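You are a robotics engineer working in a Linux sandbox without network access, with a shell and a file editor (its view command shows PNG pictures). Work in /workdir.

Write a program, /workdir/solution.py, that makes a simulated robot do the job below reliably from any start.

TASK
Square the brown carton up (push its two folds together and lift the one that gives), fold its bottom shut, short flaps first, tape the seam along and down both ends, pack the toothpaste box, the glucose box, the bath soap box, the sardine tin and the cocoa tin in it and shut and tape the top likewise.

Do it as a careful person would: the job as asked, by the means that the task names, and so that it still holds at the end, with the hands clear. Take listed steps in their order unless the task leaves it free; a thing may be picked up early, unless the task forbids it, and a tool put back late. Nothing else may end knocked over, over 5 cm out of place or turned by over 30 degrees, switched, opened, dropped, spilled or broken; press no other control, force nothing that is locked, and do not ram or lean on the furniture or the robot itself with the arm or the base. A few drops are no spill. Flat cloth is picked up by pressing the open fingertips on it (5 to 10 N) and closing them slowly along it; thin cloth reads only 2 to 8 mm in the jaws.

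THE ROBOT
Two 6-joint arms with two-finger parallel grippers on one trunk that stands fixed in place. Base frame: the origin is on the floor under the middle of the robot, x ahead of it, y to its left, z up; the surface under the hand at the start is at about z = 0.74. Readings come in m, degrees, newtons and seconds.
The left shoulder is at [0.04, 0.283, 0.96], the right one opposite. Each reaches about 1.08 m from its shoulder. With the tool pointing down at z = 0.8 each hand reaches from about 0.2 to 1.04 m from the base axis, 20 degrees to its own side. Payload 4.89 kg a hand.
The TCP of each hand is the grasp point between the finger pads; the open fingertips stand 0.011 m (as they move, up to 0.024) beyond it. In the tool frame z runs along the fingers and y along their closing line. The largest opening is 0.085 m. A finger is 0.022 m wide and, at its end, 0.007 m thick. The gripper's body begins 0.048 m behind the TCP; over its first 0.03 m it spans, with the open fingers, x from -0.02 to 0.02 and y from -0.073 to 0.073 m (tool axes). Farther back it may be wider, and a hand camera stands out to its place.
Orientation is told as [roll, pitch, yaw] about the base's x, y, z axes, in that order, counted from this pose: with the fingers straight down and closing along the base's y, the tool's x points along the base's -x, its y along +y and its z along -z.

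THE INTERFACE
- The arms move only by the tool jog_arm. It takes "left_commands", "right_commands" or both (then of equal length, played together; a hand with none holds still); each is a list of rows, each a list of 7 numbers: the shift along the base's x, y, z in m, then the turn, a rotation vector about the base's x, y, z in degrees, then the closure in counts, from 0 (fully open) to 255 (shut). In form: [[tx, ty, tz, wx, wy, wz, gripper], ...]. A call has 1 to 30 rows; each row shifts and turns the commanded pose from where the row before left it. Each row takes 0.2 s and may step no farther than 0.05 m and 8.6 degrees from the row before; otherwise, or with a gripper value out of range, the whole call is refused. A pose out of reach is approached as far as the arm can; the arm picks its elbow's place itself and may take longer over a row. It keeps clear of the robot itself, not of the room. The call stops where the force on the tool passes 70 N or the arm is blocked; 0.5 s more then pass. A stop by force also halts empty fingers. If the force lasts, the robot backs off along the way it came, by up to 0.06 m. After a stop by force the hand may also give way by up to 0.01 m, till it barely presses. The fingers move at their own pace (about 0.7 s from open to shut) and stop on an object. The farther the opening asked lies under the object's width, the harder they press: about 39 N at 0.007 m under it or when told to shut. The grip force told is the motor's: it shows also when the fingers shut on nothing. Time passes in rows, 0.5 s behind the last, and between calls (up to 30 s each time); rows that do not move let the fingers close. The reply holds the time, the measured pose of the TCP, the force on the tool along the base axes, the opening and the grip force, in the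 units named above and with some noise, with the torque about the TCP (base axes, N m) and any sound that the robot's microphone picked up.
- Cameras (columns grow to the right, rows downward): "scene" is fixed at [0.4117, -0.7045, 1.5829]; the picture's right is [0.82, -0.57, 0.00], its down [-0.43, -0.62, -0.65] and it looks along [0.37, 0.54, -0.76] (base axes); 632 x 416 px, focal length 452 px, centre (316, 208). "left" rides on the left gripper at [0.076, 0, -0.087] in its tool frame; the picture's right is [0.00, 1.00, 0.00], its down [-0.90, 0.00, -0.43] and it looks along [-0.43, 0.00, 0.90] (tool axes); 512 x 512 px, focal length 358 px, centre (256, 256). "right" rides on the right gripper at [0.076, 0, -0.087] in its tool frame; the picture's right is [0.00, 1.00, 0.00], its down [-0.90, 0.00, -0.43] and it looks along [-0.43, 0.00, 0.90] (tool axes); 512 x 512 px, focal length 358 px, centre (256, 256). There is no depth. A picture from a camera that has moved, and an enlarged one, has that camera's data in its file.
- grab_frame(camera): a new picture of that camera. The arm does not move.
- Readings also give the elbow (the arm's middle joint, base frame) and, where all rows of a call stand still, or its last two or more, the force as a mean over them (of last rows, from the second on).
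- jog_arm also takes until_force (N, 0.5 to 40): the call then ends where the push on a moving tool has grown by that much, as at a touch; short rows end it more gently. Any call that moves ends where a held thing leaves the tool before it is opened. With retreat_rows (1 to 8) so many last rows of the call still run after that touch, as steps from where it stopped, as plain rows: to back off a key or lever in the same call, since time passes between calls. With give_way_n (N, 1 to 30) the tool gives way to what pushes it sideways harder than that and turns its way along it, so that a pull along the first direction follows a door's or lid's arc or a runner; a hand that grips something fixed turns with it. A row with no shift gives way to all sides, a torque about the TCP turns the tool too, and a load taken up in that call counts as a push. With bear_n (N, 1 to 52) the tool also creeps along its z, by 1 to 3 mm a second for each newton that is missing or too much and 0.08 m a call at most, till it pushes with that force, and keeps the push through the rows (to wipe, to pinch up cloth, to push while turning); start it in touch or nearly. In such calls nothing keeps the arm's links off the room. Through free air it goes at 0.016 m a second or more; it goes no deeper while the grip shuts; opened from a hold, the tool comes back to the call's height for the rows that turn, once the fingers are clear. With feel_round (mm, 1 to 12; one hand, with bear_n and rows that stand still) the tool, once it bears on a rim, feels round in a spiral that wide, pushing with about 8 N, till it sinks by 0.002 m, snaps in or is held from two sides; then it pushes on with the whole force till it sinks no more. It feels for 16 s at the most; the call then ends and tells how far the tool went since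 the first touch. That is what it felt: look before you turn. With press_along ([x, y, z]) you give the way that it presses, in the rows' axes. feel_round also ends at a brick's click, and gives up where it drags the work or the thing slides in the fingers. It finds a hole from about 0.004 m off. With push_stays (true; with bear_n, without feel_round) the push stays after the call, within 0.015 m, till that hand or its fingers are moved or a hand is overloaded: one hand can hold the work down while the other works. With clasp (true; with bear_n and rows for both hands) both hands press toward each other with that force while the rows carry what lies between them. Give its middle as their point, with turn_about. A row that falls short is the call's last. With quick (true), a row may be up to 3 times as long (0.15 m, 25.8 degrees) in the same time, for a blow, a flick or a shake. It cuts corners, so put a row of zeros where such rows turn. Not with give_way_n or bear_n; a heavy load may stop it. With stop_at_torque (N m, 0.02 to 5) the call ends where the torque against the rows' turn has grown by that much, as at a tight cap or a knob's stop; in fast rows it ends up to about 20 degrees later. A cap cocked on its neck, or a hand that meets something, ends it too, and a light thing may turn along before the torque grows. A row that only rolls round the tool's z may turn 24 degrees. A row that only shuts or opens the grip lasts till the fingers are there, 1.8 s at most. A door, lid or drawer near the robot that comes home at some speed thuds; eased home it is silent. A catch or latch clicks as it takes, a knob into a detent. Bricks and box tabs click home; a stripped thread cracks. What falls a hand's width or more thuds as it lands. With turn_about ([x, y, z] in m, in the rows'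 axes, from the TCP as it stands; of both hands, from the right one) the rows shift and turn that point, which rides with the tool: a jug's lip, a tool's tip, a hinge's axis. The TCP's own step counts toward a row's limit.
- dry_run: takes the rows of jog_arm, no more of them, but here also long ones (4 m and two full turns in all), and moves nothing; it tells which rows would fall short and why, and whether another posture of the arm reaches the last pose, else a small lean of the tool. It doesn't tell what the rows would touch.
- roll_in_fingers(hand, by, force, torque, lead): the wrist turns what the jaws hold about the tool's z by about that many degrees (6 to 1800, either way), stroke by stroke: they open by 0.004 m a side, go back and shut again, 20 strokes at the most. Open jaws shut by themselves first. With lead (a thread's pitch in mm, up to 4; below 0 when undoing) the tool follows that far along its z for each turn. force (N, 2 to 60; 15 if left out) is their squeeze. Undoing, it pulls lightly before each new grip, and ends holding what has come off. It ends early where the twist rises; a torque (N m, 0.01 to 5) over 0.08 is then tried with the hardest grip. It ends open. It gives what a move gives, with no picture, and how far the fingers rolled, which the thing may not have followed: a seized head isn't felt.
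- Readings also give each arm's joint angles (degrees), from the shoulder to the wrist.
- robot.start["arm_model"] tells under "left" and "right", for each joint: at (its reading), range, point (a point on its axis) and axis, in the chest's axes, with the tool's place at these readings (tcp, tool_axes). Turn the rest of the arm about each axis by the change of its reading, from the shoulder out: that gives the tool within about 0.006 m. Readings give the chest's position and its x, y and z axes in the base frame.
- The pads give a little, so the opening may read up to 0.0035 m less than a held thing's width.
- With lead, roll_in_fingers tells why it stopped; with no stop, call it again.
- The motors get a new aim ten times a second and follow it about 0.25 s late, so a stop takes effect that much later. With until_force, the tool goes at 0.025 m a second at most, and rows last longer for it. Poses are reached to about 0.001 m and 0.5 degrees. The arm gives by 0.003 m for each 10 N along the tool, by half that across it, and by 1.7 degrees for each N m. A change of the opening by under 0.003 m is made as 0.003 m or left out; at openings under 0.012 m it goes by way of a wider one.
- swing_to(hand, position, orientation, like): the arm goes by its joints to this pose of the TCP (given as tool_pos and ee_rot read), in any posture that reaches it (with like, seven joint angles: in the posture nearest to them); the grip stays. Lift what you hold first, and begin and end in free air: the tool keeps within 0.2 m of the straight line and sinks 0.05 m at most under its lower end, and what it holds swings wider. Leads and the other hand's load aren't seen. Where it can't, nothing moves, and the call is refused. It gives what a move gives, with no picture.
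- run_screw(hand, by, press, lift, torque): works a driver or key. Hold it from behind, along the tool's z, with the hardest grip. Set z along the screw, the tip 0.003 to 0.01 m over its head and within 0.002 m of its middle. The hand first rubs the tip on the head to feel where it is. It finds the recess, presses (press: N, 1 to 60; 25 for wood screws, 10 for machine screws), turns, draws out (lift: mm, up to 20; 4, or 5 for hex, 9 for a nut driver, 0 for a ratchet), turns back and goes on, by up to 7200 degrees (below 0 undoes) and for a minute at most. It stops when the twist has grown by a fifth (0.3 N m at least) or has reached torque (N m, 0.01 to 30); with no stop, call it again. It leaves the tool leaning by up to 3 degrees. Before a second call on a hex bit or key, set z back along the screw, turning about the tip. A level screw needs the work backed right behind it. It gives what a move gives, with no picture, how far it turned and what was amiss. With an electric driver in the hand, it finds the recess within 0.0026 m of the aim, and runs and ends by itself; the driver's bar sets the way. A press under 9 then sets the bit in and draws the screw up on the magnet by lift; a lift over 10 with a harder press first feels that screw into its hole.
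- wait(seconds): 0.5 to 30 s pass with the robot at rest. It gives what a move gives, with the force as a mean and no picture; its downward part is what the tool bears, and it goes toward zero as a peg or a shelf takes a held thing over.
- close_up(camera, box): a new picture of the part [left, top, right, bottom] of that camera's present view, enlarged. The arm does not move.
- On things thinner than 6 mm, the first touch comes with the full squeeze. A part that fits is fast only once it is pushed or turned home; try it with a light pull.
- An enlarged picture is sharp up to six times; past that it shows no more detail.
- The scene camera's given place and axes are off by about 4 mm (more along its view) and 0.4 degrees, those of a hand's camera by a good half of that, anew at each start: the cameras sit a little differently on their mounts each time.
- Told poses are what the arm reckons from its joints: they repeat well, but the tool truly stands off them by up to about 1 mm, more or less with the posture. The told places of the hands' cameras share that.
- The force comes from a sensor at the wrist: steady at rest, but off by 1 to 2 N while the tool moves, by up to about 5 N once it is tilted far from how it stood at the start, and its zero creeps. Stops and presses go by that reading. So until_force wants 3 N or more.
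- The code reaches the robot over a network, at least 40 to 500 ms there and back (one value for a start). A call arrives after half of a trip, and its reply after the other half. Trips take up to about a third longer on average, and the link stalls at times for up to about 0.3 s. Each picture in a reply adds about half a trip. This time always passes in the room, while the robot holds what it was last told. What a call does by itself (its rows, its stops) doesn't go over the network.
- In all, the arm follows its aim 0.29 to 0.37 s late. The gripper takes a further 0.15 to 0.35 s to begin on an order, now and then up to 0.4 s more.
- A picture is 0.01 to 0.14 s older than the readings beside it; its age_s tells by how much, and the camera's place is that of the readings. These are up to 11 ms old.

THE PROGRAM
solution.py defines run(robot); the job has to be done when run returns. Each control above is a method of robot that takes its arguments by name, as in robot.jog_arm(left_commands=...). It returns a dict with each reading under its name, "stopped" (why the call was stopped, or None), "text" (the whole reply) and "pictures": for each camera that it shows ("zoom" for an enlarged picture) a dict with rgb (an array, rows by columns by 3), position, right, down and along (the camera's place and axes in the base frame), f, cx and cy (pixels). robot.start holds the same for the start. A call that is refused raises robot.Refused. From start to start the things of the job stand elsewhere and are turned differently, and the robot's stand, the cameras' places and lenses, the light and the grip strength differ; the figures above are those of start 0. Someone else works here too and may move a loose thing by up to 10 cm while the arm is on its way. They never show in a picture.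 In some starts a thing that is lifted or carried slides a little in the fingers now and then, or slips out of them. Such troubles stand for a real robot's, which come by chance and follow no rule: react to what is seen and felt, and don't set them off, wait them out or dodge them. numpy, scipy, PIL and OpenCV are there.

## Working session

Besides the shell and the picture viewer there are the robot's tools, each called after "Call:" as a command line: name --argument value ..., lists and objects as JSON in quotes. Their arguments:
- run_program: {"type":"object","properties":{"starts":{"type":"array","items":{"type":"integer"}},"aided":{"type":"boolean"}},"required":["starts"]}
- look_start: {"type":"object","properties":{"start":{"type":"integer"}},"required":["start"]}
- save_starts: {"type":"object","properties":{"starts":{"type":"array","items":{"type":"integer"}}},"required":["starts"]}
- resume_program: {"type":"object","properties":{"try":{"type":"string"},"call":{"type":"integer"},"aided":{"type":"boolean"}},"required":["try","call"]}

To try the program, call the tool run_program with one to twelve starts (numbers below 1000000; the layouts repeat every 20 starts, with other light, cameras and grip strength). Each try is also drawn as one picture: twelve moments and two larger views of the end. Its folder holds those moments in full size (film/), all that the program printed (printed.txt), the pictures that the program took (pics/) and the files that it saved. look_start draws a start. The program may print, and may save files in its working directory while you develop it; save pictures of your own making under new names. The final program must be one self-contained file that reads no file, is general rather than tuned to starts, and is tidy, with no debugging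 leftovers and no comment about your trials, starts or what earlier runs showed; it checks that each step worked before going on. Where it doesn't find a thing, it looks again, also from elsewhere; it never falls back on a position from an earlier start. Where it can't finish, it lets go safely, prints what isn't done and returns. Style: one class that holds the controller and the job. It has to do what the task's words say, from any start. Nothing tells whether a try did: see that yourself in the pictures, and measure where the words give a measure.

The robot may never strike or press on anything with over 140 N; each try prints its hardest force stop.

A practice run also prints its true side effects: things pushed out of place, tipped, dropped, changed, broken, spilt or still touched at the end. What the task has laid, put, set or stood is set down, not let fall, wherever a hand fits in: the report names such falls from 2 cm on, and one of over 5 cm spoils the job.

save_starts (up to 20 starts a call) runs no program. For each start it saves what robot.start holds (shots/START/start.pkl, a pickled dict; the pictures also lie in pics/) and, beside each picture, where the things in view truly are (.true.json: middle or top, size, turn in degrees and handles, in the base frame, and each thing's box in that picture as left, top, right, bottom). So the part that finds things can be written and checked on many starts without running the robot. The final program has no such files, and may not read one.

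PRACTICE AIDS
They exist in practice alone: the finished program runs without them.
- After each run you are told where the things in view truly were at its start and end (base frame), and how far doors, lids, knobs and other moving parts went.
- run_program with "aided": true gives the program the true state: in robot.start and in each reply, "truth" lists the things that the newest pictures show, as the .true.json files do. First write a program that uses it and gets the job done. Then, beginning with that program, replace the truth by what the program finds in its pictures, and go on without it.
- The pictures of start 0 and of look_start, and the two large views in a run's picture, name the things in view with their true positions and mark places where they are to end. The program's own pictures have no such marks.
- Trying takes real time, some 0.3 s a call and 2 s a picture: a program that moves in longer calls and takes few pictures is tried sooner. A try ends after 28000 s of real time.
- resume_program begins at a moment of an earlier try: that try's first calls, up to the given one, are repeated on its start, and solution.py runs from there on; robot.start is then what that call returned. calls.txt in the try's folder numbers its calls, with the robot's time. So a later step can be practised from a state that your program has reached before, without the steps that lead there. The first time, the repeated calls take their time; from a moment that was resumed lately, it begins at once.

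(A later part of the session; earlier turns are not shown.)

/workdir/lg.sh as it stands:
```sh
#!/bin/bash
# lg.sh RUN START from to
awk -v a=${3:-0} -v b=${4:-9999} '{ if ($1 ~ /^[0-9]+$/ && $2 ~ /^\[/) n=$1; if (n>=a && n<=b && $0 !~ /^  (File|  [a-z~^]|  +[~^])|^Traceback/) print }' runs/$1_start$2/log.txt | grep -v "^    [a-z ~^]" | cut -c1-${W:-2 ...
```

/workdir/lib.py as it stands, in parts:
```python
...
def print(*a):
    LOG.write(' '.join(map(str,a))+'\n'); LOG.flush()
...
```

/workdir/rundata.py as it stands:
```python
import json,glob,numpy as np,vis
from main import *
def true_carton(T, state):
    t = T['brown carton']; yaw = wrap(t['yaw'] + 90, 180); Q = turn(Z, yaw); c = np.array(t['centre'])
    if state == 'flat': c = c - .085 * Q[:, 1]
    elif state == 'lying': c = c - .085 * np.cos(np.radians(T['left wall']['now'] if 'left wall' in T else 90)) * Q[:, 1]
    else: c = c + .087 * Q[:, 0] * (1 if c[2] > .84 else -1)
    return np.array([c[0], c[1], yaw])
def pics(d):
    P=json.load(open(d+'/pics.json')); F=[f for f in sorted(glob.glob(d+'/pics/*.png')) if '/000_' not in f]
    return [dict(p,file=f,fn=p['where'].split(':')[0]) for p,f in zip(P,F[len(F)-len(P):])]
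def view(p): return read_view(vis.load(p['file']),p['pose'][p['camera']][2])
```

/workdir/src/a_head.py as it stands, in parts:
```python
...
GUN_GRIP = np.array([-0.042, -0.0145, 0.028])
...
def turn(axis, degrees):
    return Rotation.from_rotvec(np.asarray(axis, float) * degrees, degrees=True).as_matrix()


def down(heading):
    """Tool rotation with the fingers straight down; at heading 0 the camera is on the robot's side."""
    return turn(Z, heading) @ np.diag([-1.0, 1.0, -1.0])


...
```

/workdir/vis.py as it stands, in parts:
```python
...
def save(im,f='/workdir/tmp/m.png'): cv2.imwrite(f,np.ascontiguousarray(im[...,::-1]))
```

View /workdir/tmp/m.png

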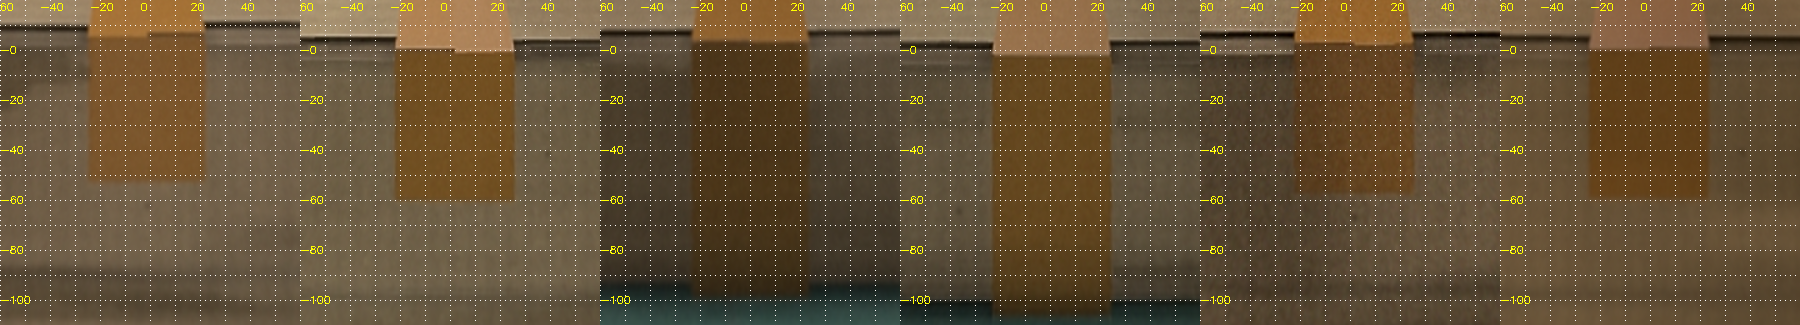

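```bash
cd /workdir
python3 - <<'EOF'
from rundata import *
ims=[];cl=[]
PAL=np.array([(40,140,90),(255,255,255),(170,130,90),(230,150,40),(255,100,0),(255,150,220),(255,0,0),(0,90,255),(230,220,60),(90,200,0),(0,0,0)],np.uint8)
for d in ('021_start2','022_start0','022_start7','022_start9','022_start14'):
    for p in pics('runs/'+d):
        if p['fn'] in('note_gun','check_gun'):
            v=view(p); ims.append(cv2.resize(v['rgb'],(256,256),interpolation=cv2.INTER_AREA)); cl.append(cv2.resize(PAL[v['colours']],(256,256),interpolation=cv2.INTER_NEAREST))
            pos,rpy,w=p['pose']['right']; R=Rotation.from_euler('xyz',rpy,degrees=True).as_matrix()@down(0); g=p['truth']['red tape gun']; G=R@(turn(Y,-25)@down(180)).T
            print(d,p['n'],p['fn'],((np.array(g['centre'])-pos)@G+GUN_GRIP)*1000,((np.array(g['handles'][0])-pos)@G+GUN_GRIP)*1000,g['tilt'],w)
vis.save(np.vstack([np.hstack(ims[:6]),np.hstack(cl[:6]),np.hstack(ims[6:12]),np.hstack(cl[6:12])]))
EOF
```

```text
021_start2 100 note_gun [ 0.32537956  3.35000654 27.82821032] [-93.16406351 -13.96409037  28.80087855] 1 0.0219
021_start2 103 check_gun [-0.37494394  2.91516362 26.82663565] [-93.3790574  -14.70293142  28.51115544] 91 0.0219
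022_start0 105 note_gun [ 0.3513137   2.44861157 28.02816972] [-93.2431951  -14.30593691  28.62233056] 0 0.022
022_start0 108 check_gun [ 0.29895969  2.41633954 28.4852486 ] [-93.47549858 -15.0217424   27.97117096] 90 0.022
022_start0 287 note_gun [-0.67572746  2.74411628 28.07037488] [-93.56394365 -13.95034423  28.34291928] 1 0.022
022_start0 290 check_gun [ 0.56623655  2.22219757 27.71083835] [-93.51140288 -14.31964852  28.58553104] 90 0.022
022_start7 79 note_gun [-0.22154704  2.7084534  26.6       ] [-93.77318769 -13.35674292  27.6       ] 1 0.0221
022_start7 82 check_gun [ 0.14116686  4.2575422  27.01680805] [-93.81658221 -12.91358594  28.46378714] 90 0.0221
022_start9 85 note_gun [0.54788557 2.55175414 0.42691323] [-93.36899519 -14.29081015   1.40032759] 0 0.022
022_start9 88 check_gun [0.48218925 2.38792771 0.68532456] [-93.49683692 -14.71431486   1.36055825] 90 0.022
022_start14 68 note_gun [ 1.34709029  3.20205158 27.80729923] [-92.02094789 -13.22285852  29.42957402] 1 0.022
022_start14 71 check_gun [ 0.29412287  1.92500434 26.91077888] [-92.76061541 -15.41357693  28.69663508] 91 0.022
```

View /workdir/tmp/m.png

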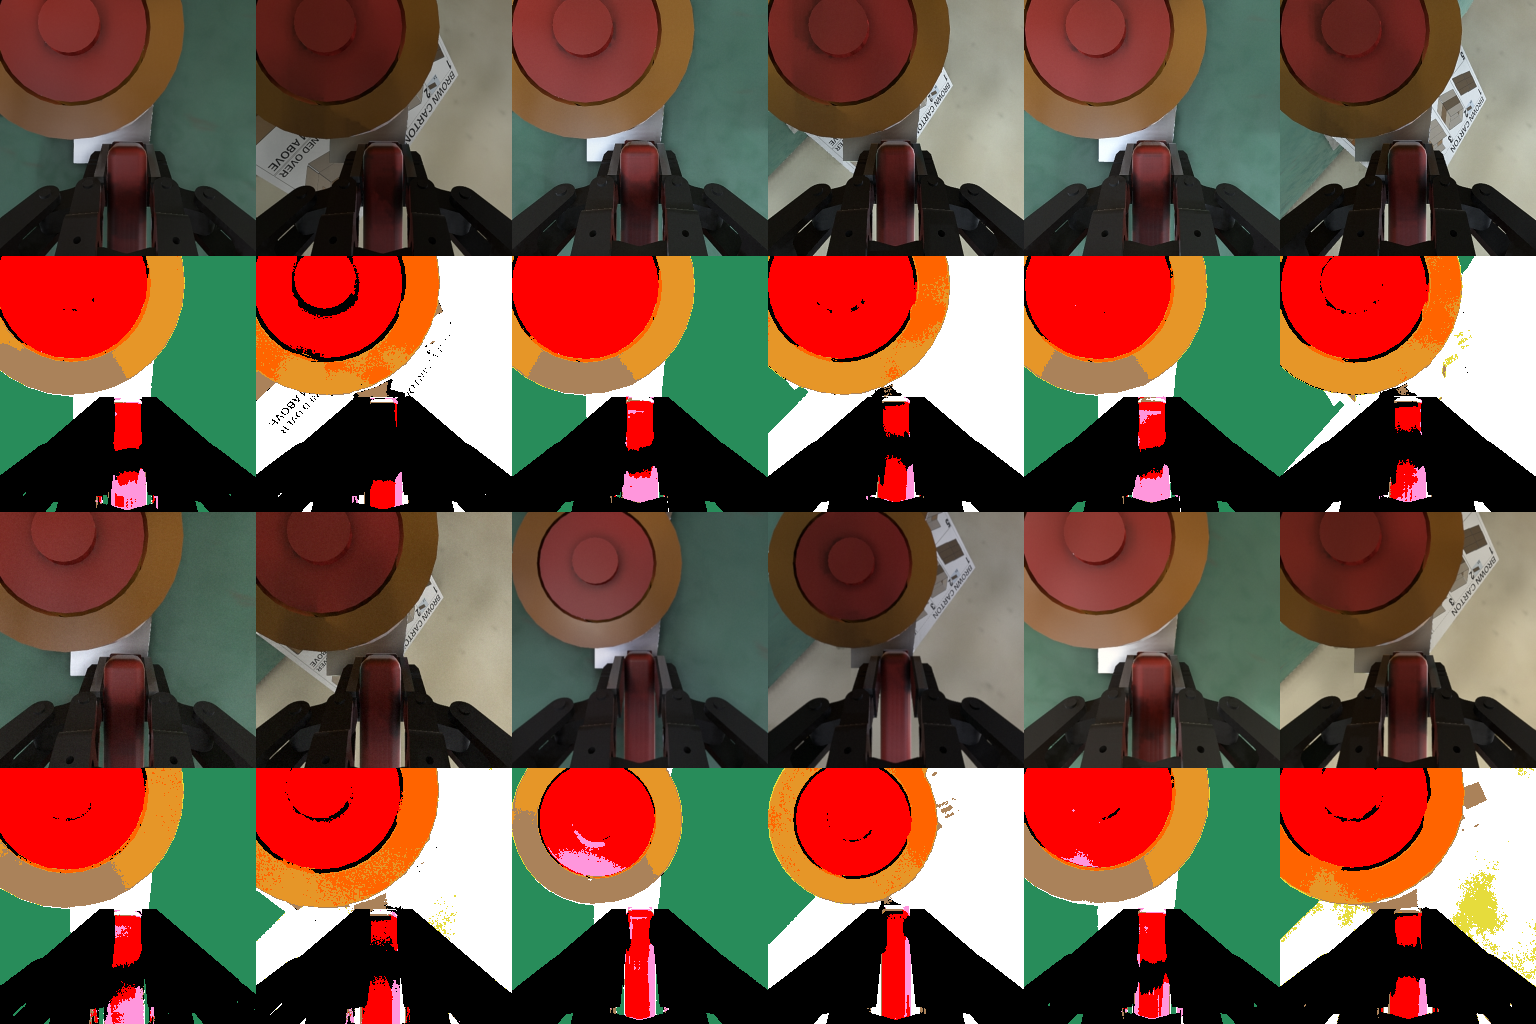

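```bash
cd /workdir; W=130 ./lg.sh 022 0 109 130 | sed -e 's/ L([^R]*R(/ R(/;s/[lrbf][bt]f=90//g;s/C(.*//';  W=130 ./lg.sh 022 14 77 87 | sed -e 's/ L([^R]*R(/ R(/;s/[lrbf][bt]f=90//g;s/C(.*//'; W=200 ./lg.sh 022 0 263 279 | sed -e 's/[lrbf]bf=90//g';  python3 - <<'EOF'
from rundata import *
for p in pics('runs/022_start0'):
    if p['fn']=='find_shut_carton': print({k:(v['centre'],v.get('now')) for k,v in p['truth'].items()})
EOF
```

```text
109 [204] tape_seam:792 R(749,-439,956) F(2.7,-1.5,-4.6) w22 M0.28   
110 [204] press:427 R(748,-436,955) F(3.0,-1.6,-4.2) w22 M0.33   
111 [206] press:427 R(748,-435,956) F(3.1,-2.3,-4.8) w22 M0.32   
112 [206] press:427 R(747,-434,955) F(3.9,-5.0,-3.9) w22 M0.29   
113 [208] press:427 R(747,-434,956) F(5.5,-7.3,-3.6) w22 M0.44   
114 [209] roll:766 R(747,-433,969) F(4.7,-5.0,-5.1) w22 M0.44 ## heard: rip  
115 [210] roll:766 R(746,-432,983) F(4.8,-6.9,-5.2) w22 M0.50 ## heard: rip  
116 [211] roll:766 R(746,-432,997) F(4.9,-6.3,-5.3) w22 M0.55   
117 [212] roll:766 R(746,-431,1011) F(4.9,-6.9,-4.8) w22 M0.63 ## heard: rip  
118 [216] tape_seam:798 R(663,-225,1121) F(2.1,-1.2,-2.8) w22 M0.48   
119 [217] tape_seam:801 R(661,-220,1121) F(2.2,-1.1,-1.6) w22 M0.46   
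120 [218] press:427 R(660,-220,1120) F(2.0,-0.9,4.2) w22 M0.33 ## heard: rip  
121 [219] press:427 R(660,-221,1119) F(2.5,-2.0,4.9) w22 M0.28   
122 [220] roll:766 R(652,-201,1120) F(2.2,-2.4,5.4) w22 M0.32   
123 [222] roll:766 R(642,-176,1120) F(2.0,-2.2,5.9) w22 M0.35 ## heard: rip  
124 [223] roll:766 R(632,-150,1120) F(2.2,-2.0,5.6) w22 M0.35 ## heard: rip  
125 [224] roll:766 R(621,-125,1120) F(2.7,-2.2,6.0) w22 M0.37 ## heard: rip  
126 [228] corner_hold:777 R(622,-124,1120) F(2.0,-0.9,8.3) w22 M0.29 ## heard: rip  
127 [229] press:427 R(622,-124,1120) F(2.0,-1.1,7.9) w22 M0.25   
128 [230] press:427 R(622,-124,1120) F(2.3,-1.0,7.8) w22 M0.24   
129 [231] press:427 R(622,-124,1120) F(2.7,-0.9,7.8) w22 M0.22   
130 [232] roll:766 R(612,-99,1120) F(2.2,-2.2,7.8) w22 M0.47 ## heard: rip  
77 [137] press:427 R(666,-513,956) F(3.0,-8.1,-4.6) w22 M0.58   
78 [138] roll:766 R(666,-512,970) F(1.7,-6.4,-6.1) w22 M0.66 ## heard: rip  
79 [139] roll:766 R(665,-511,984) F(2.3,-6.8,-6.3) w22 M0.69 ## heard: rip  
80 [140] roll:766 R(666,-511,997) F(2.6,-7.9,-5.8) w22 M0.78   
81 [141] roll:766 R(665,-511,1012) F(2.4,-7.6,-6.2) w22 M0.74 ## heard: rip  
82 [146] tape_seam:798 R(586,-304,1121) F(-0.6,-1.8,-5.5) w22 M0.42   
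83 [147] tape_seam:801 R(584,-298,1121) F(-0.6,-2.0,-5.6) w22 M0.46   
84 [148] press:427 R(583,-299,1120) F(-0.5,-2.7,0.7) w22 M0.41 ## heard: rip  
85 [148] press:427 R(583,-299,1119) F(0.2,-3.0,1.0) w22 M0.47   
86 [149] press:427 R(584,-299,1118) F(0.2,-3.9,0.9) w22 M0.64   
87 [150] press:427 R(584,-299,1117) F(0.3,-5.0,0.3) w22 M0.78   
263 [507] fold_flaps:685 L(683,-15,913) F(0.5,-0.9,-0.8) w40   C(722,-121,792)y20t90   ltf=87  rtf=87
264 [508] pinch_flap:670 L(683,-15,913) F(2.0,-0.2,-0.9) w4 R(608,-161,857) F(-0.8,-0.6,4.9) w85   C(722,-121,792)y20t90   ltf=87  rtf=87
265 [511] fold_flaps:687 L(630,-34,884) F(-1.2,2.1,3.2) w4   C(721,-120,792)y20t90  ftf=55  ltf=88 rtf=88
266 [512] fold_flaps:688 R(608,-161,886) F(-0.2,0.3,-0.2) w85   C(721,-120,792)y20t90 ftf=55  ltf=88 rtf=87
267 [514] fold_flaps:689 L(645,-28,900) F(-0.4,-0.9,1.8) w4   C(722,-120,792)y20t90  ftf=36 ltf=87 rtf=85
268 [520] fold_flaps:692 R(598,-286,914) F(2.5,-0.3,-1.9) w40  C(722,-120,792)y20t90 ftf=36  ltf=87  rtf=85
269 [521] pinch_flap:670 R(597,-287,914) F(1.7,-0.5,-2.1) w4  C(722,-120,792)y20t90 ftf=36  ltf=87  rtf=85
270 [525] fold_flaps:694 R(658,-264,871) F(6.5,4.0,0.0) w4  btf=67 C(721,-121,792)y20t90 ftf=36  ltf=88  rtf=88
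271 [526] fold_flaps:697 L(647,-28,902) F(0.4,-1.4,-0.7) w30 R(657,-264,871) F(6.2,3.9,-0.2) w4  btf=67 C(721,-121,792)y20t90 ftf=28  ltf=88  rtf=88
272 [529] fold_flaps:698 L(647,-27,927) F(-0.3,-0.4,-0.6) w45 R(658,-265,871) F(5.5,0.7,-0.1) w4   btf=67 C(721,-122,792)y20t90 ftf=28 ltf=88  rtf=88
273 [532] fold_flaps:699 L(606,-41,898) F(3.6,2.1,8.0) w45 R(657,-265,870) F(4.8,-1.8,-0.4) w4  btf=68 C(718,-121,792)y21t90 ftf=61  ltf=88  rtf=89
274 [533] fold_flaps:701 L(604,-42,898) F(0.7,-0.5,9.3) w45 R(655,-266,876) F(4.5,0.3,-0.9) w18  btf=68 C(718,-122,792)y21t90 ftf=62  ltf=88  rtf=89
275 [536] fold_flaps:702 L(604,-42,898) F(1.4,-1.3,8.1) w45 R(678,-340,955) F(0.7,0.0,-1.8) w85  btf=68 C(718,-122,792)y21t90  ftf=62  ltf=88 rtf=89
276 [538] fold_flaps:703 L(601,-42,875) F(0.7,0.1,8.6) w35  btf=86 C(718,-122,792)y21t90  ftf=85  ltf=90 rtf=90
277 [539] fold_flaps:704 L(601,-42,869) F(-0.1,-1.1,15.1) w36  btf=90 C(718,-122,792)y21t90  ftf=90  ltf=90 rtf=90
278 [540] find_shut_carton:461 L(601,-42,869) F(0.0,-2.0,15.3) w36 R(702,-319,955) F(0.7,-0.5,-1.4) w85  btf=90 C(718,-122,792)y21t90  ftf=90  ltf=90 rtf=90
   carton shut [ 0.6368 -0.1532 21.    ] was [ 0.6402 -0.1508 20.    ]Traceback (most recent call last):
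  File "<stdin>", line 3, in <module>
KeyError: 'centre'
```

```bash
cd /workdir; python3 - <<'EOF'
import cv2,numpy as np,pickle
a=cv2.imread('runs/022_start14/film.png'); b=cv2.imread('runs/022_start7/film.png')
cv2.imwrite('tmp/m.png',np.vstack([a[600:],b[600:]]))
EOF
ls runs/022_start14; tail -3 runs/022_start14/calls.txt
```

```text
calls.txt
film
film.png
fixed.npy
log.txt
pics
pics.json
printed.txt
solution.py
states.pkl
156 261.9 s jog_arm
157 263.2 s jog_arm
158 265.0 s jog_arm
```

View /workdir/tmp/m.png

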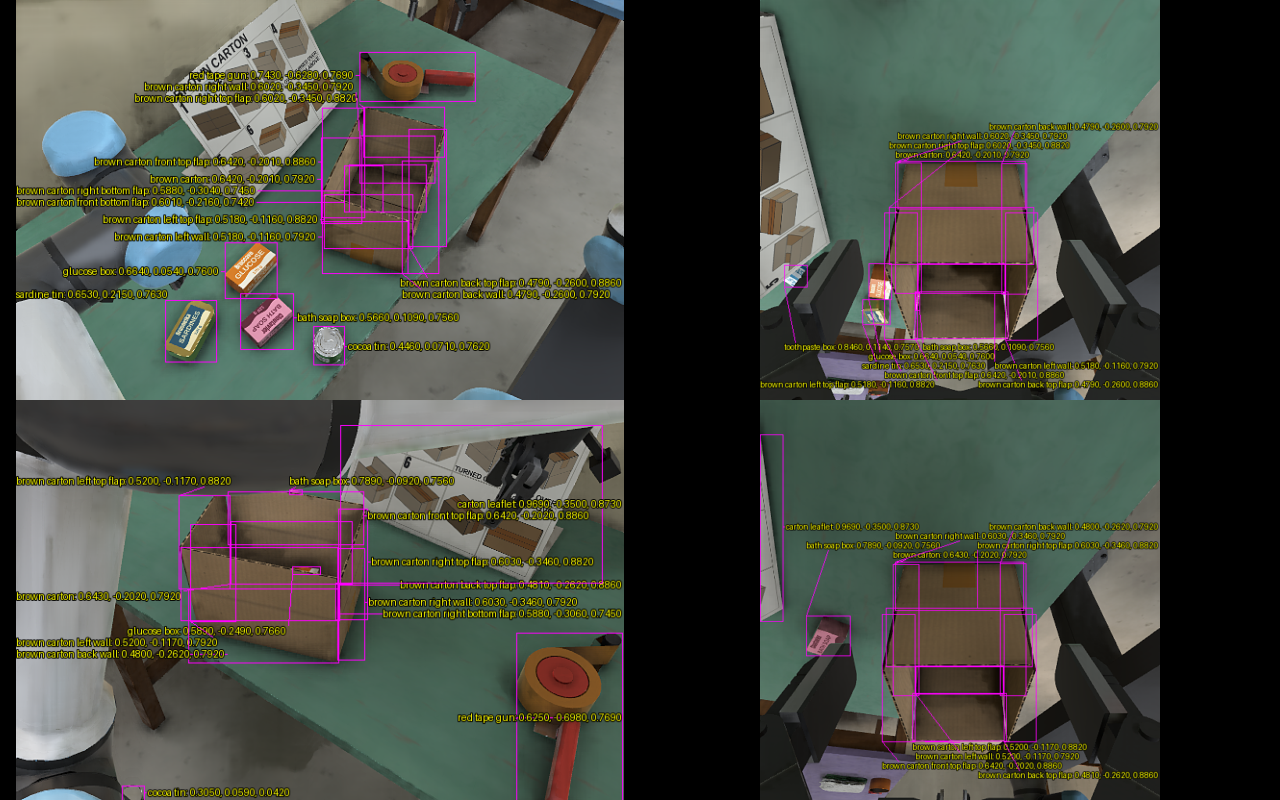

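```bash
cd /workdir && wc -l src/*.py && ls
```

```text
  142 src/a_head.py
  181 src/b_vision.py
  114 src/c_motion.py
   80 src/d_look.py
  188 src/e_carton.py
  119 src/f_tape.py
  202 src/g_goods.py
   39 src/h_job.py
    2 src/z_run.py
 1067 total
__pycache__
data.py
dev.py
e1.py
e10.py
e2.py
e3.py
e4.py
e5.py
e6.py
e7.py
e8.py
e9.py
flaps.py
gaps.py
geo.py
ik.py
kin.py
layouts.py
lg.sh
lib.py
main.py
mk.sh
mock.py
mont.py
pics
res.py
rundata.py
runs
shots
show.sh
solution.py
src
start0
sub.py
tmp
vis.py
x_full.py
```

```bash
cd /workdir && cat src/a_head.py src/b_vision.py
```

```text
"""Square up a flat carton, tape its bottom, pack five goods in it and tape its top.

The carton's own axes are u (across the seam, away from the robot) and v (along the seam, to the left).
A place is (x, y, yaw) on the table. A tool pose is (position, rotation, opening).
"""
import re

import cv2
import numpy as np
from scipy import ndimage, optimize
from scipy.spatial import cKDTree
from scipy.spatial.transform import Rotation

X, Y, Z = np.eye(3)
TABLE = 0.74

# Robot
SIDE = {"left": 1, "right": -1}
ARM_BASE = {"left": np.array([0.06, 0.42]), "right": np.array([0.06, -0.42])}
LOWEST_HEADING = {"left": -205.0, "right": -205.0}
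OPEN, SHUT = 0.085, 0.0
TRAVEL_HEIGHT = 1.08
STIFFNESS = 3000.0
CAMERA_IN_TOOL = {"position": np.array([0.076, 0, -0.087]), "right": Y,
                  "down": np.array([-0.902, 0, -0.431]), "along": np.array([-0.431, 0, 0.902])}

# Carton: half sizes between the middles of the walls, and heights over the table
HALF_U, HALF_V, CARD = 0.087, 0.122, 0.0035
FLAT_U, FLAT_V = 0.136, 0.205
FLAP = 0.086
HINGE = {"bottom": 0.187, "top": 0.105}
MIDDLE = {"lying": 0.089, "bottom": 0.136, "top": 0.054}
FLOOR = 0.007
WORK_YAW = 20.0

# Goods in packing order: size, and the middle of the underside in the carton (u, v, height over the floor)
GOODS = {
    "sardine tin": ((0.104, 0.056, 0.027), (0.021, 0.046, 0.0)),
    "glucose box": ((0.095, 0.050, 0.040), (0.021, -0.027, 0.0)),
    "cocoa tin": ((0.054, 0.054, 0.044), (0.0, -0.084, 0.0)),
    "bath soap box": ((0.085, 0.052, 0.033), (0.021, 0.046, 0.027)),
    "toothpaste box": ((0.150, 0.040, 0.034), (0.0, -0.027, 0.040)),
}
ROUND = "cocoa tin"
HAND_U = 0.021

# Tape gun lying on its side: x runs from the handle to the roller, z up from the table
GUN_GRIP = np.array([-0.042, -0.0145, 0.028])
GUN_ROLLER = np.array([0.1415, -0.048, 0.029])
GUN_HUB = np.array([0.0365, 0.011, 0.053])
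ROLLER_RADIUS, ROLL_RADIUS, HUB_RADIUS, HANDLE_WIDTH = 0.012, 0.054, 0.037, 0.022
TAPE_DOWN = 0.058


def turn(axis, degrees):
    return Rotation.from_rotvec(np.asarray(axis, float) * degrees, degrees=True).as_matrix()


def down(heading):
    """Tool rotation with the fingers straight down; at heading 0 the camera is on the robot's side."""
    return turn(Z, heading) @ np.diag([-1.0, 1.0, -1.0])


def wrap(degrees, period=360.0):
    return (degrees + period / 2) % period - period / 2


def lean_and_heading(rotation, hand):
    """Splits a tool rotation into a level rotation vector and a heading that the wrist can turn to."""
    axis = np.cross(-Z, rotation[:, 2])
    sine = np.linalg.norm(axis)
    lean = axis / max(sine, 1e-9) * np.degrees(np.arctan2(sine, -rotation[2, 2]))
    upright = turn(lean, -1.0) @ rotation
    heading = np.degrees(np.arctan2(-upright[1, 0], -upright[0, 0]))
    return np.array([lean[0], lean[1], (heading - LOWEST_HEADING[hand]) % 360 + LOWEST_HEADING[hand]])


def tip_length(opening):
    """How far the fingertips stand beyond the TCP."""
    return 0.011 + 0.0498 * (np.sqrt(1 - ((opening / 2 - 0.0045) / 0.0572) ** 2) - 0.747)


def touching(rotation, opening, point, normal, finger=0, gap=0.002):
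    """The pose with one fingertip (1 or -1) or both (0) just off a surface at that point."""
    edges = (finger * opening / 2, finger * (opening / 2 + 0.007)) if finger else (-opening / 2, opening / 2)
    corners = np.array([[x, y, tip_length(opening)] for x in (-0.011, 0.011) for y in edges]) @ rotation.T
    middle = corners.mean(0)
    return point - middle + normal * (gap - ((corners - middle) @ normal).min()), rotation, opening


def shifted(pose, shift, opening=None):
    return pose[0] + shift, pose[1], pose[2] if opening is None else opening


def backed(pose, distance, opening=None):
    return shifted(pose, -distance * pose[1][:, 2], opening)


def on_table(place, points):
    """Base coordinates of points given in the axes of a thing at that place."""
    return np.asarray(points, float) @ turn(Z, place[2]).T + [place[0], place[1], TABLE]


def rectangle(half_u, half_v, spacing=0.008):
    u = np.linspace(-half_u, half_u, int(2 * half_u / spacing) + 2)
    v = np.linspace(-half_v, half_v, int(2 * half_v / spacing) + 2)
    return np.array([(a, b, 0.0) for a in u for b in v if abs(a) == half_u or abs(b) == half_v])


def circle(centre, radius, count=24):
    angles = np.linspace(0, 2 * np.pi, count, endpoint=False)
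    return np.asarray(centre, float) + radius * np.column_stack([np.cos(angles), np.sin(angles), 0 * angles])


def footprint(name):
    """Points round a good or the tape gun, in its own axes."""
    if name == "tape gun":
        return np.vstack([circle(GUN_HUB, ROLL_RADIUS), circle(GUN_ROLLER, ROLLER_RADIUS, 8),
                          rectangle(0.07, 0.011) + [-0.085, -0.0145, 0], rectangle(0.03, 0.02) + [0.1, -0.03, 0]])
    length, width, _ = GOODS[name][0]
    return circle((0, 0, 0), width / 2) if name == ROUND else rectangle(length / 2, width / 2)


def room(points, place, half_u, half_v, middle_u=0.0):
    """Least distance from the points to a rectangle at that place; below 0 if one lies in it."""
    if not len(points):
        return 1.0
    cosine, sine = np.cos(np.radians(place[2])), np.sin(np.radians(place[2]))
    x, y = points[:, 0] - place[0], points[:, 1] - place[1]
    u, v = np.abs(cosine * x + sine * y - middle_u) - half_u, np.abs(cosine * y - sine * x) - half_v
    return (np.hypot(np.maximum(u, 0), np.maximum(v, 0)) + np.minimum(np.maximum(u, v), 0)).min()


def reach(hand, point):
    return np.linalg.norm(np.asarray(point)[:2] - ARM_BASE[hand])


def apart(first, second, period=180.0):
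    """How far two places differ, with a turn counted at 0.1 m from the middle."""
    return np.hypot(*(first[:2] - second[:2])) + 0.1 * abs(np.radians(wrap(first[2] - second[2], period)))


# Colours as (log R/G, log B/G), in the light that gives the table its listed colour
HUES = {
    "table": [(-0.33, -0.12), (-0.25, -0.11)],
    "white": [(-0.03, 0.0), (0.04, -0.1), (-0.13, 0.05)],
    "card": [(0.19, -0.27), (0.24, -0.36)],
    "tape": [(0.34, -0.6)],
    "orange": [(0.5, -0.9), (0.55, -1.3)],
    "pink": [(0.22, 0.13), (0.45, 0.2), (0.9, 0.45)],
    "red": [(0.8, -0.07)],
    "blue": [(-0.3, 0.16), (-0.7, 0.27), (-1.3, 0.33)],
    "gold": [(0.02, -0.27), (0.1, -0.5)],
    "green": [(-0.3, -0.5)],
}
COLOURS = [*HUES, "dark"]
# What each thing shows: first the colour that gives it away, then its other colours
LOOKS = {
    "sardine tin": ("gold", "blue", "white"),
    "glucose box": ("orange", "white", "tape"),
    "cocoa tin": ("white",),
    "bath soap box": ("pink", "red"),
    "toothpaste box": ("blue", "white"),
    "tape gun": ("red",),
    "carton": ("card", "tape"),
}


def colour_map(rgb):
    """The index in COLOURS of every pixel, after balancing the picture on the table."""
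    logs = np.log(cv2.GaussianBlur(rgb.astype(np.float32), (0, 0), 0.7) + 4)
    hue = np.stack([logs[..., 0] - logs[..., 1], logs[..., 2] - logs[..., 1]], -1)
    light = logs.mean(-1)
    table = (hue[..., 0] < -0.17) & (np.abs(hue[..., 1] + 0.12) < 0.14) & (light > 3.8)
    level = 4.6
    if table.mean() > 0.02:
        hue += HUES["table"][0] - np.median(hue[table], axis=0)
        level = np.median(light[table])
    index, samples = zip(*[(i, sample) for i, name in enumerate(HUES) for sample in HUES[name]])
    colours = np.array(index, np.uint8)[cKDTree(samples).query(hue)[1]]
    neutral = np.isin(colours, [COLOURS.index(name) for name in ("white", "gold")])
    colours[(light < level - 1.1) | (neutral & (light < level - 0.45))] = COLOURS.index("dark")
    return colours


def read_view(picture, opening):
    """A hand camera's picture with its colours; the hand's own fingers count as dark."""
    view = dict(picture, colours=colour_map(picture["rgb"]))
    for side in (1, -1):
        finger = [(x, side * (opening / 2 + y), z) for x in (-0.0125, 0.0125)
                  for y, z in ((-0.001, -0.03), (-0.001, tip_length(opening) + 0.001), (0.009, tip_length(opening) + 0.001),
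                               (0.016, 0.005), (0.035, -0.035))]
        outline = pixels(dict(view, **CAMERA_IN_TOOL), finger).astype(np.int32)
        cv2.fillConvexPoly(view["colours"], cv2.convexHull(outline), COLOURS.index("dark"))
    return view


def showing(view, *names):
    return np.isin(view["colours"], [COLOURS.index(name) for name in names])


def pixels(view, points):
    """Where points fall in a picture, as (column, row) indices."""
    local = (np.asarray(points) - view["position"]) @ np.column_stack([view["right"], view["down"], view["along"]])
    return view["f"] * local[..., :2] / np.maximum(local[..., 2:], 0.01) + [view["cx"] - 0.5, view["cy"] - 0.5]


def sample(image, spots, outside=None):
    """Values of an image at (column, row) spots; beyond its border those of the border, or the given value."""
    mode = {"mode": "nearest"} if outside is None else {"cval": outside}
    return ndimage.map_coordinates(image, [spots[..., 1], spots[..., 0]], order=1, output=float, **mode)


def table_grid(height, spacing=0.005):
    x, y = np.meshgrid(np.arange(0.2, 1.25, spacing), np.arange(-1.0, 0.7, spacing), indexing="ij")
    return np.stack([x, y, np.full(x.shape, TABLE + height)], -1)


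def block(half_u, half_v, bottom, top):
    return np.array([(u, v, z) for u in (-half_u, half_u) for v in (-half_v, half_v) for z in (bottom, top)])


def shape(name):
    """The convex parts of a thing that show its colours, as corner points in its own axes."""
    if name == "tape gun":
        return [circle(GUN_HUB, HUB_RADIUS), block(0.066, 0.0105, 0.016, 0.043) + [-0.0865, -0.0145, 0]]
    length, width, height = GOODS[name][0]
    if name == ROUND:
        return [circle((0, 0, height), width / 2)]
    if name.endswith("tin"):
        return [np.vstack([circle(corner, 0.016, 16) for corner in block(length / 2 - 0.016, width / 2 - 0.016, height, height)])]
    return [block(length / 2, width / 2, 0, height)]


def silhouette(view, part):
    corners = pixels(view, part)
    return corners[cv2.convexHull(corners.astype(np.float32), returnPoints=False)[:, 0]]


def own_pixels(view, colours):
    """1 where a picture shows these colours or small print within them, nan where it is dark, else 0."""
    own = showing(view, *colours)
    patches = ndimage.label(~own)[0]
    own |= (np.bincount(patches.ravel()) < 600)[patches]
    return np.where(own, 1.0, np.where(showing(view, "dark"), np.nan, 0.0))


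def row_sums(own):
    """Running sums along the rows of a score that is 1 on own pixels, 0 on dark ones and -1 on the rest."""
    score = cv2.GaussianBlur(np.nan_to_num(2 * own - 1), (0, 0), 2.0)
    return np.cumsum(score, axis=1) - score / 2


def cover(view, sums, part):
    """The summed score within the silhouette of a convex part."""
    hull = silhouette(view, part)
    top, bottom = np.clip([hull[:, 1].min(), hull[:, 1].max()], 0, len(sums) - 1)
    if bottom - top < 1 or hull[:, 0].max() < 0 or hull[:, 0].min() > sums.shape[1]:
        return 0.0
    rows = top + (np.arange(160) + 0.5) * (bottom - top) / 160
    hull = np.roll(hull, -hull[:, 1].argmin(), 0)
    lowest = hull[:, 1].argmax()
    chains = hull[:lowest + 1], np.vstack([hull[:1], hull[:lowest - 1:-1]])
    right, left = (np.column_stack([np.interp(rows, chain[:, 1], chain[:, 0]), rows]) for chain in chains)
    return (sample(sums, right) - sample(sums, left)).mean() * (bottom - top)


def match(views, owns, parts):
    """Up to 1: how much of the visible silhouette has own pixels just inside it and none just outside."""
    contrast, length = [], []
    for view, own in zip(views, owns):
        for part in parts:
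            hull = silhouette(view, part)
            edges = np.roll(hull, -1, 0) - hull
            spots = hull + edges * np.linspace(0.05, 0.95, 10)[:, None, None]
            sizes = np.maximum(np.linalg.norm(edges, axis=1, keepdims=True), 1e-6)
            band = max(4.0, 0.005 * view["f"] / np.linalg.norm(part.mean(0) - view["position"]))
            outward = band * edges[:, ::-1] * [1, -1] / sizes
            contrast.append((sample(own, spots - outward, np.nan) - np.nan_to_num(sample(own, spots + outward, np.nan))).ravel())
            length.append(np.tile(sizes[:, 0] * np.linalg.norm(part.mean(0) - view["position"]), 10))
    contrast, length = np.concatenate(contrast), np.concatenate(length)
    seen = np.isfinite(contrast)
    return contrast[seen] @ length[seen] / max(length[seen].sum(), 0.5 * length.sum() / len(views))


def fit(views, colours, parts_at, starts, scale):
    """The values that best lay the parts over these colours, and how well they match.

    Each start is a list of guesses, of which the best is refined.
    """
    owns = [own_pixels(view, colours) for view in views]
    sums = [row_sums(own) for own in owns]

    def loss(values):
        return -sum(cover(view, running, part) for part in parts_at(values) for view, running in zip(views, sums))

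    found = [(np.zeros(len(scale)), 0.0)]
    for guesses in starts:
        values = min(guesses, key=loss)
        for size in (1.0, 0.3):
            simplex = values + size * np.vstack([np.zeros(len(scale)), np.diag(scale)])
            values = optimize.minimize(loss, values, method="Nelder-Mead",
                                       options={"initial_simplex": simplex, "xatol": 0.1, "fatol": 0.3}).x
        found.append((values, match(views, owns, parts_at(values))))
        if found[-1][1] > 0.85:
            break
    return max(found, key=lambda result: result[1])


def locate(views, colours, parts, size, where, hint=None):
    """Finds a thing where a patch of its first colour, about that wide, shows; gives its place and match."""
    grid = table_grid(parts[0][:, 2].max())
    density = 0.0
    for view in views:
        shown = sample(showing(view, colours[0]), pixels(view, grid), 0) * where(grid)
        density = np.maximum(density, ndimage.gaussian_filter(shown, size / 0.015) - ndimage.gaussian_filter(shown, size / 0.006))
    peaks = (density == ndimage.maximum_filter(density, int(size / 0.005))) & (density > 0.05)
    starts = [[np.array([*(seed - turn(Z, yaw) @ parts[0].mean(0))[:2], yaw]) for yaw in range(-180, 180, 15)]
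              for seed in grid[peaks][np.argsort(-density[peaks])][:6]]
    return fit(views, colours, lambda place: [on_table(place, part) for part in parts],
               starts if hint is None else [[hint]] + starts, (0.01, 0.01, 8))
```

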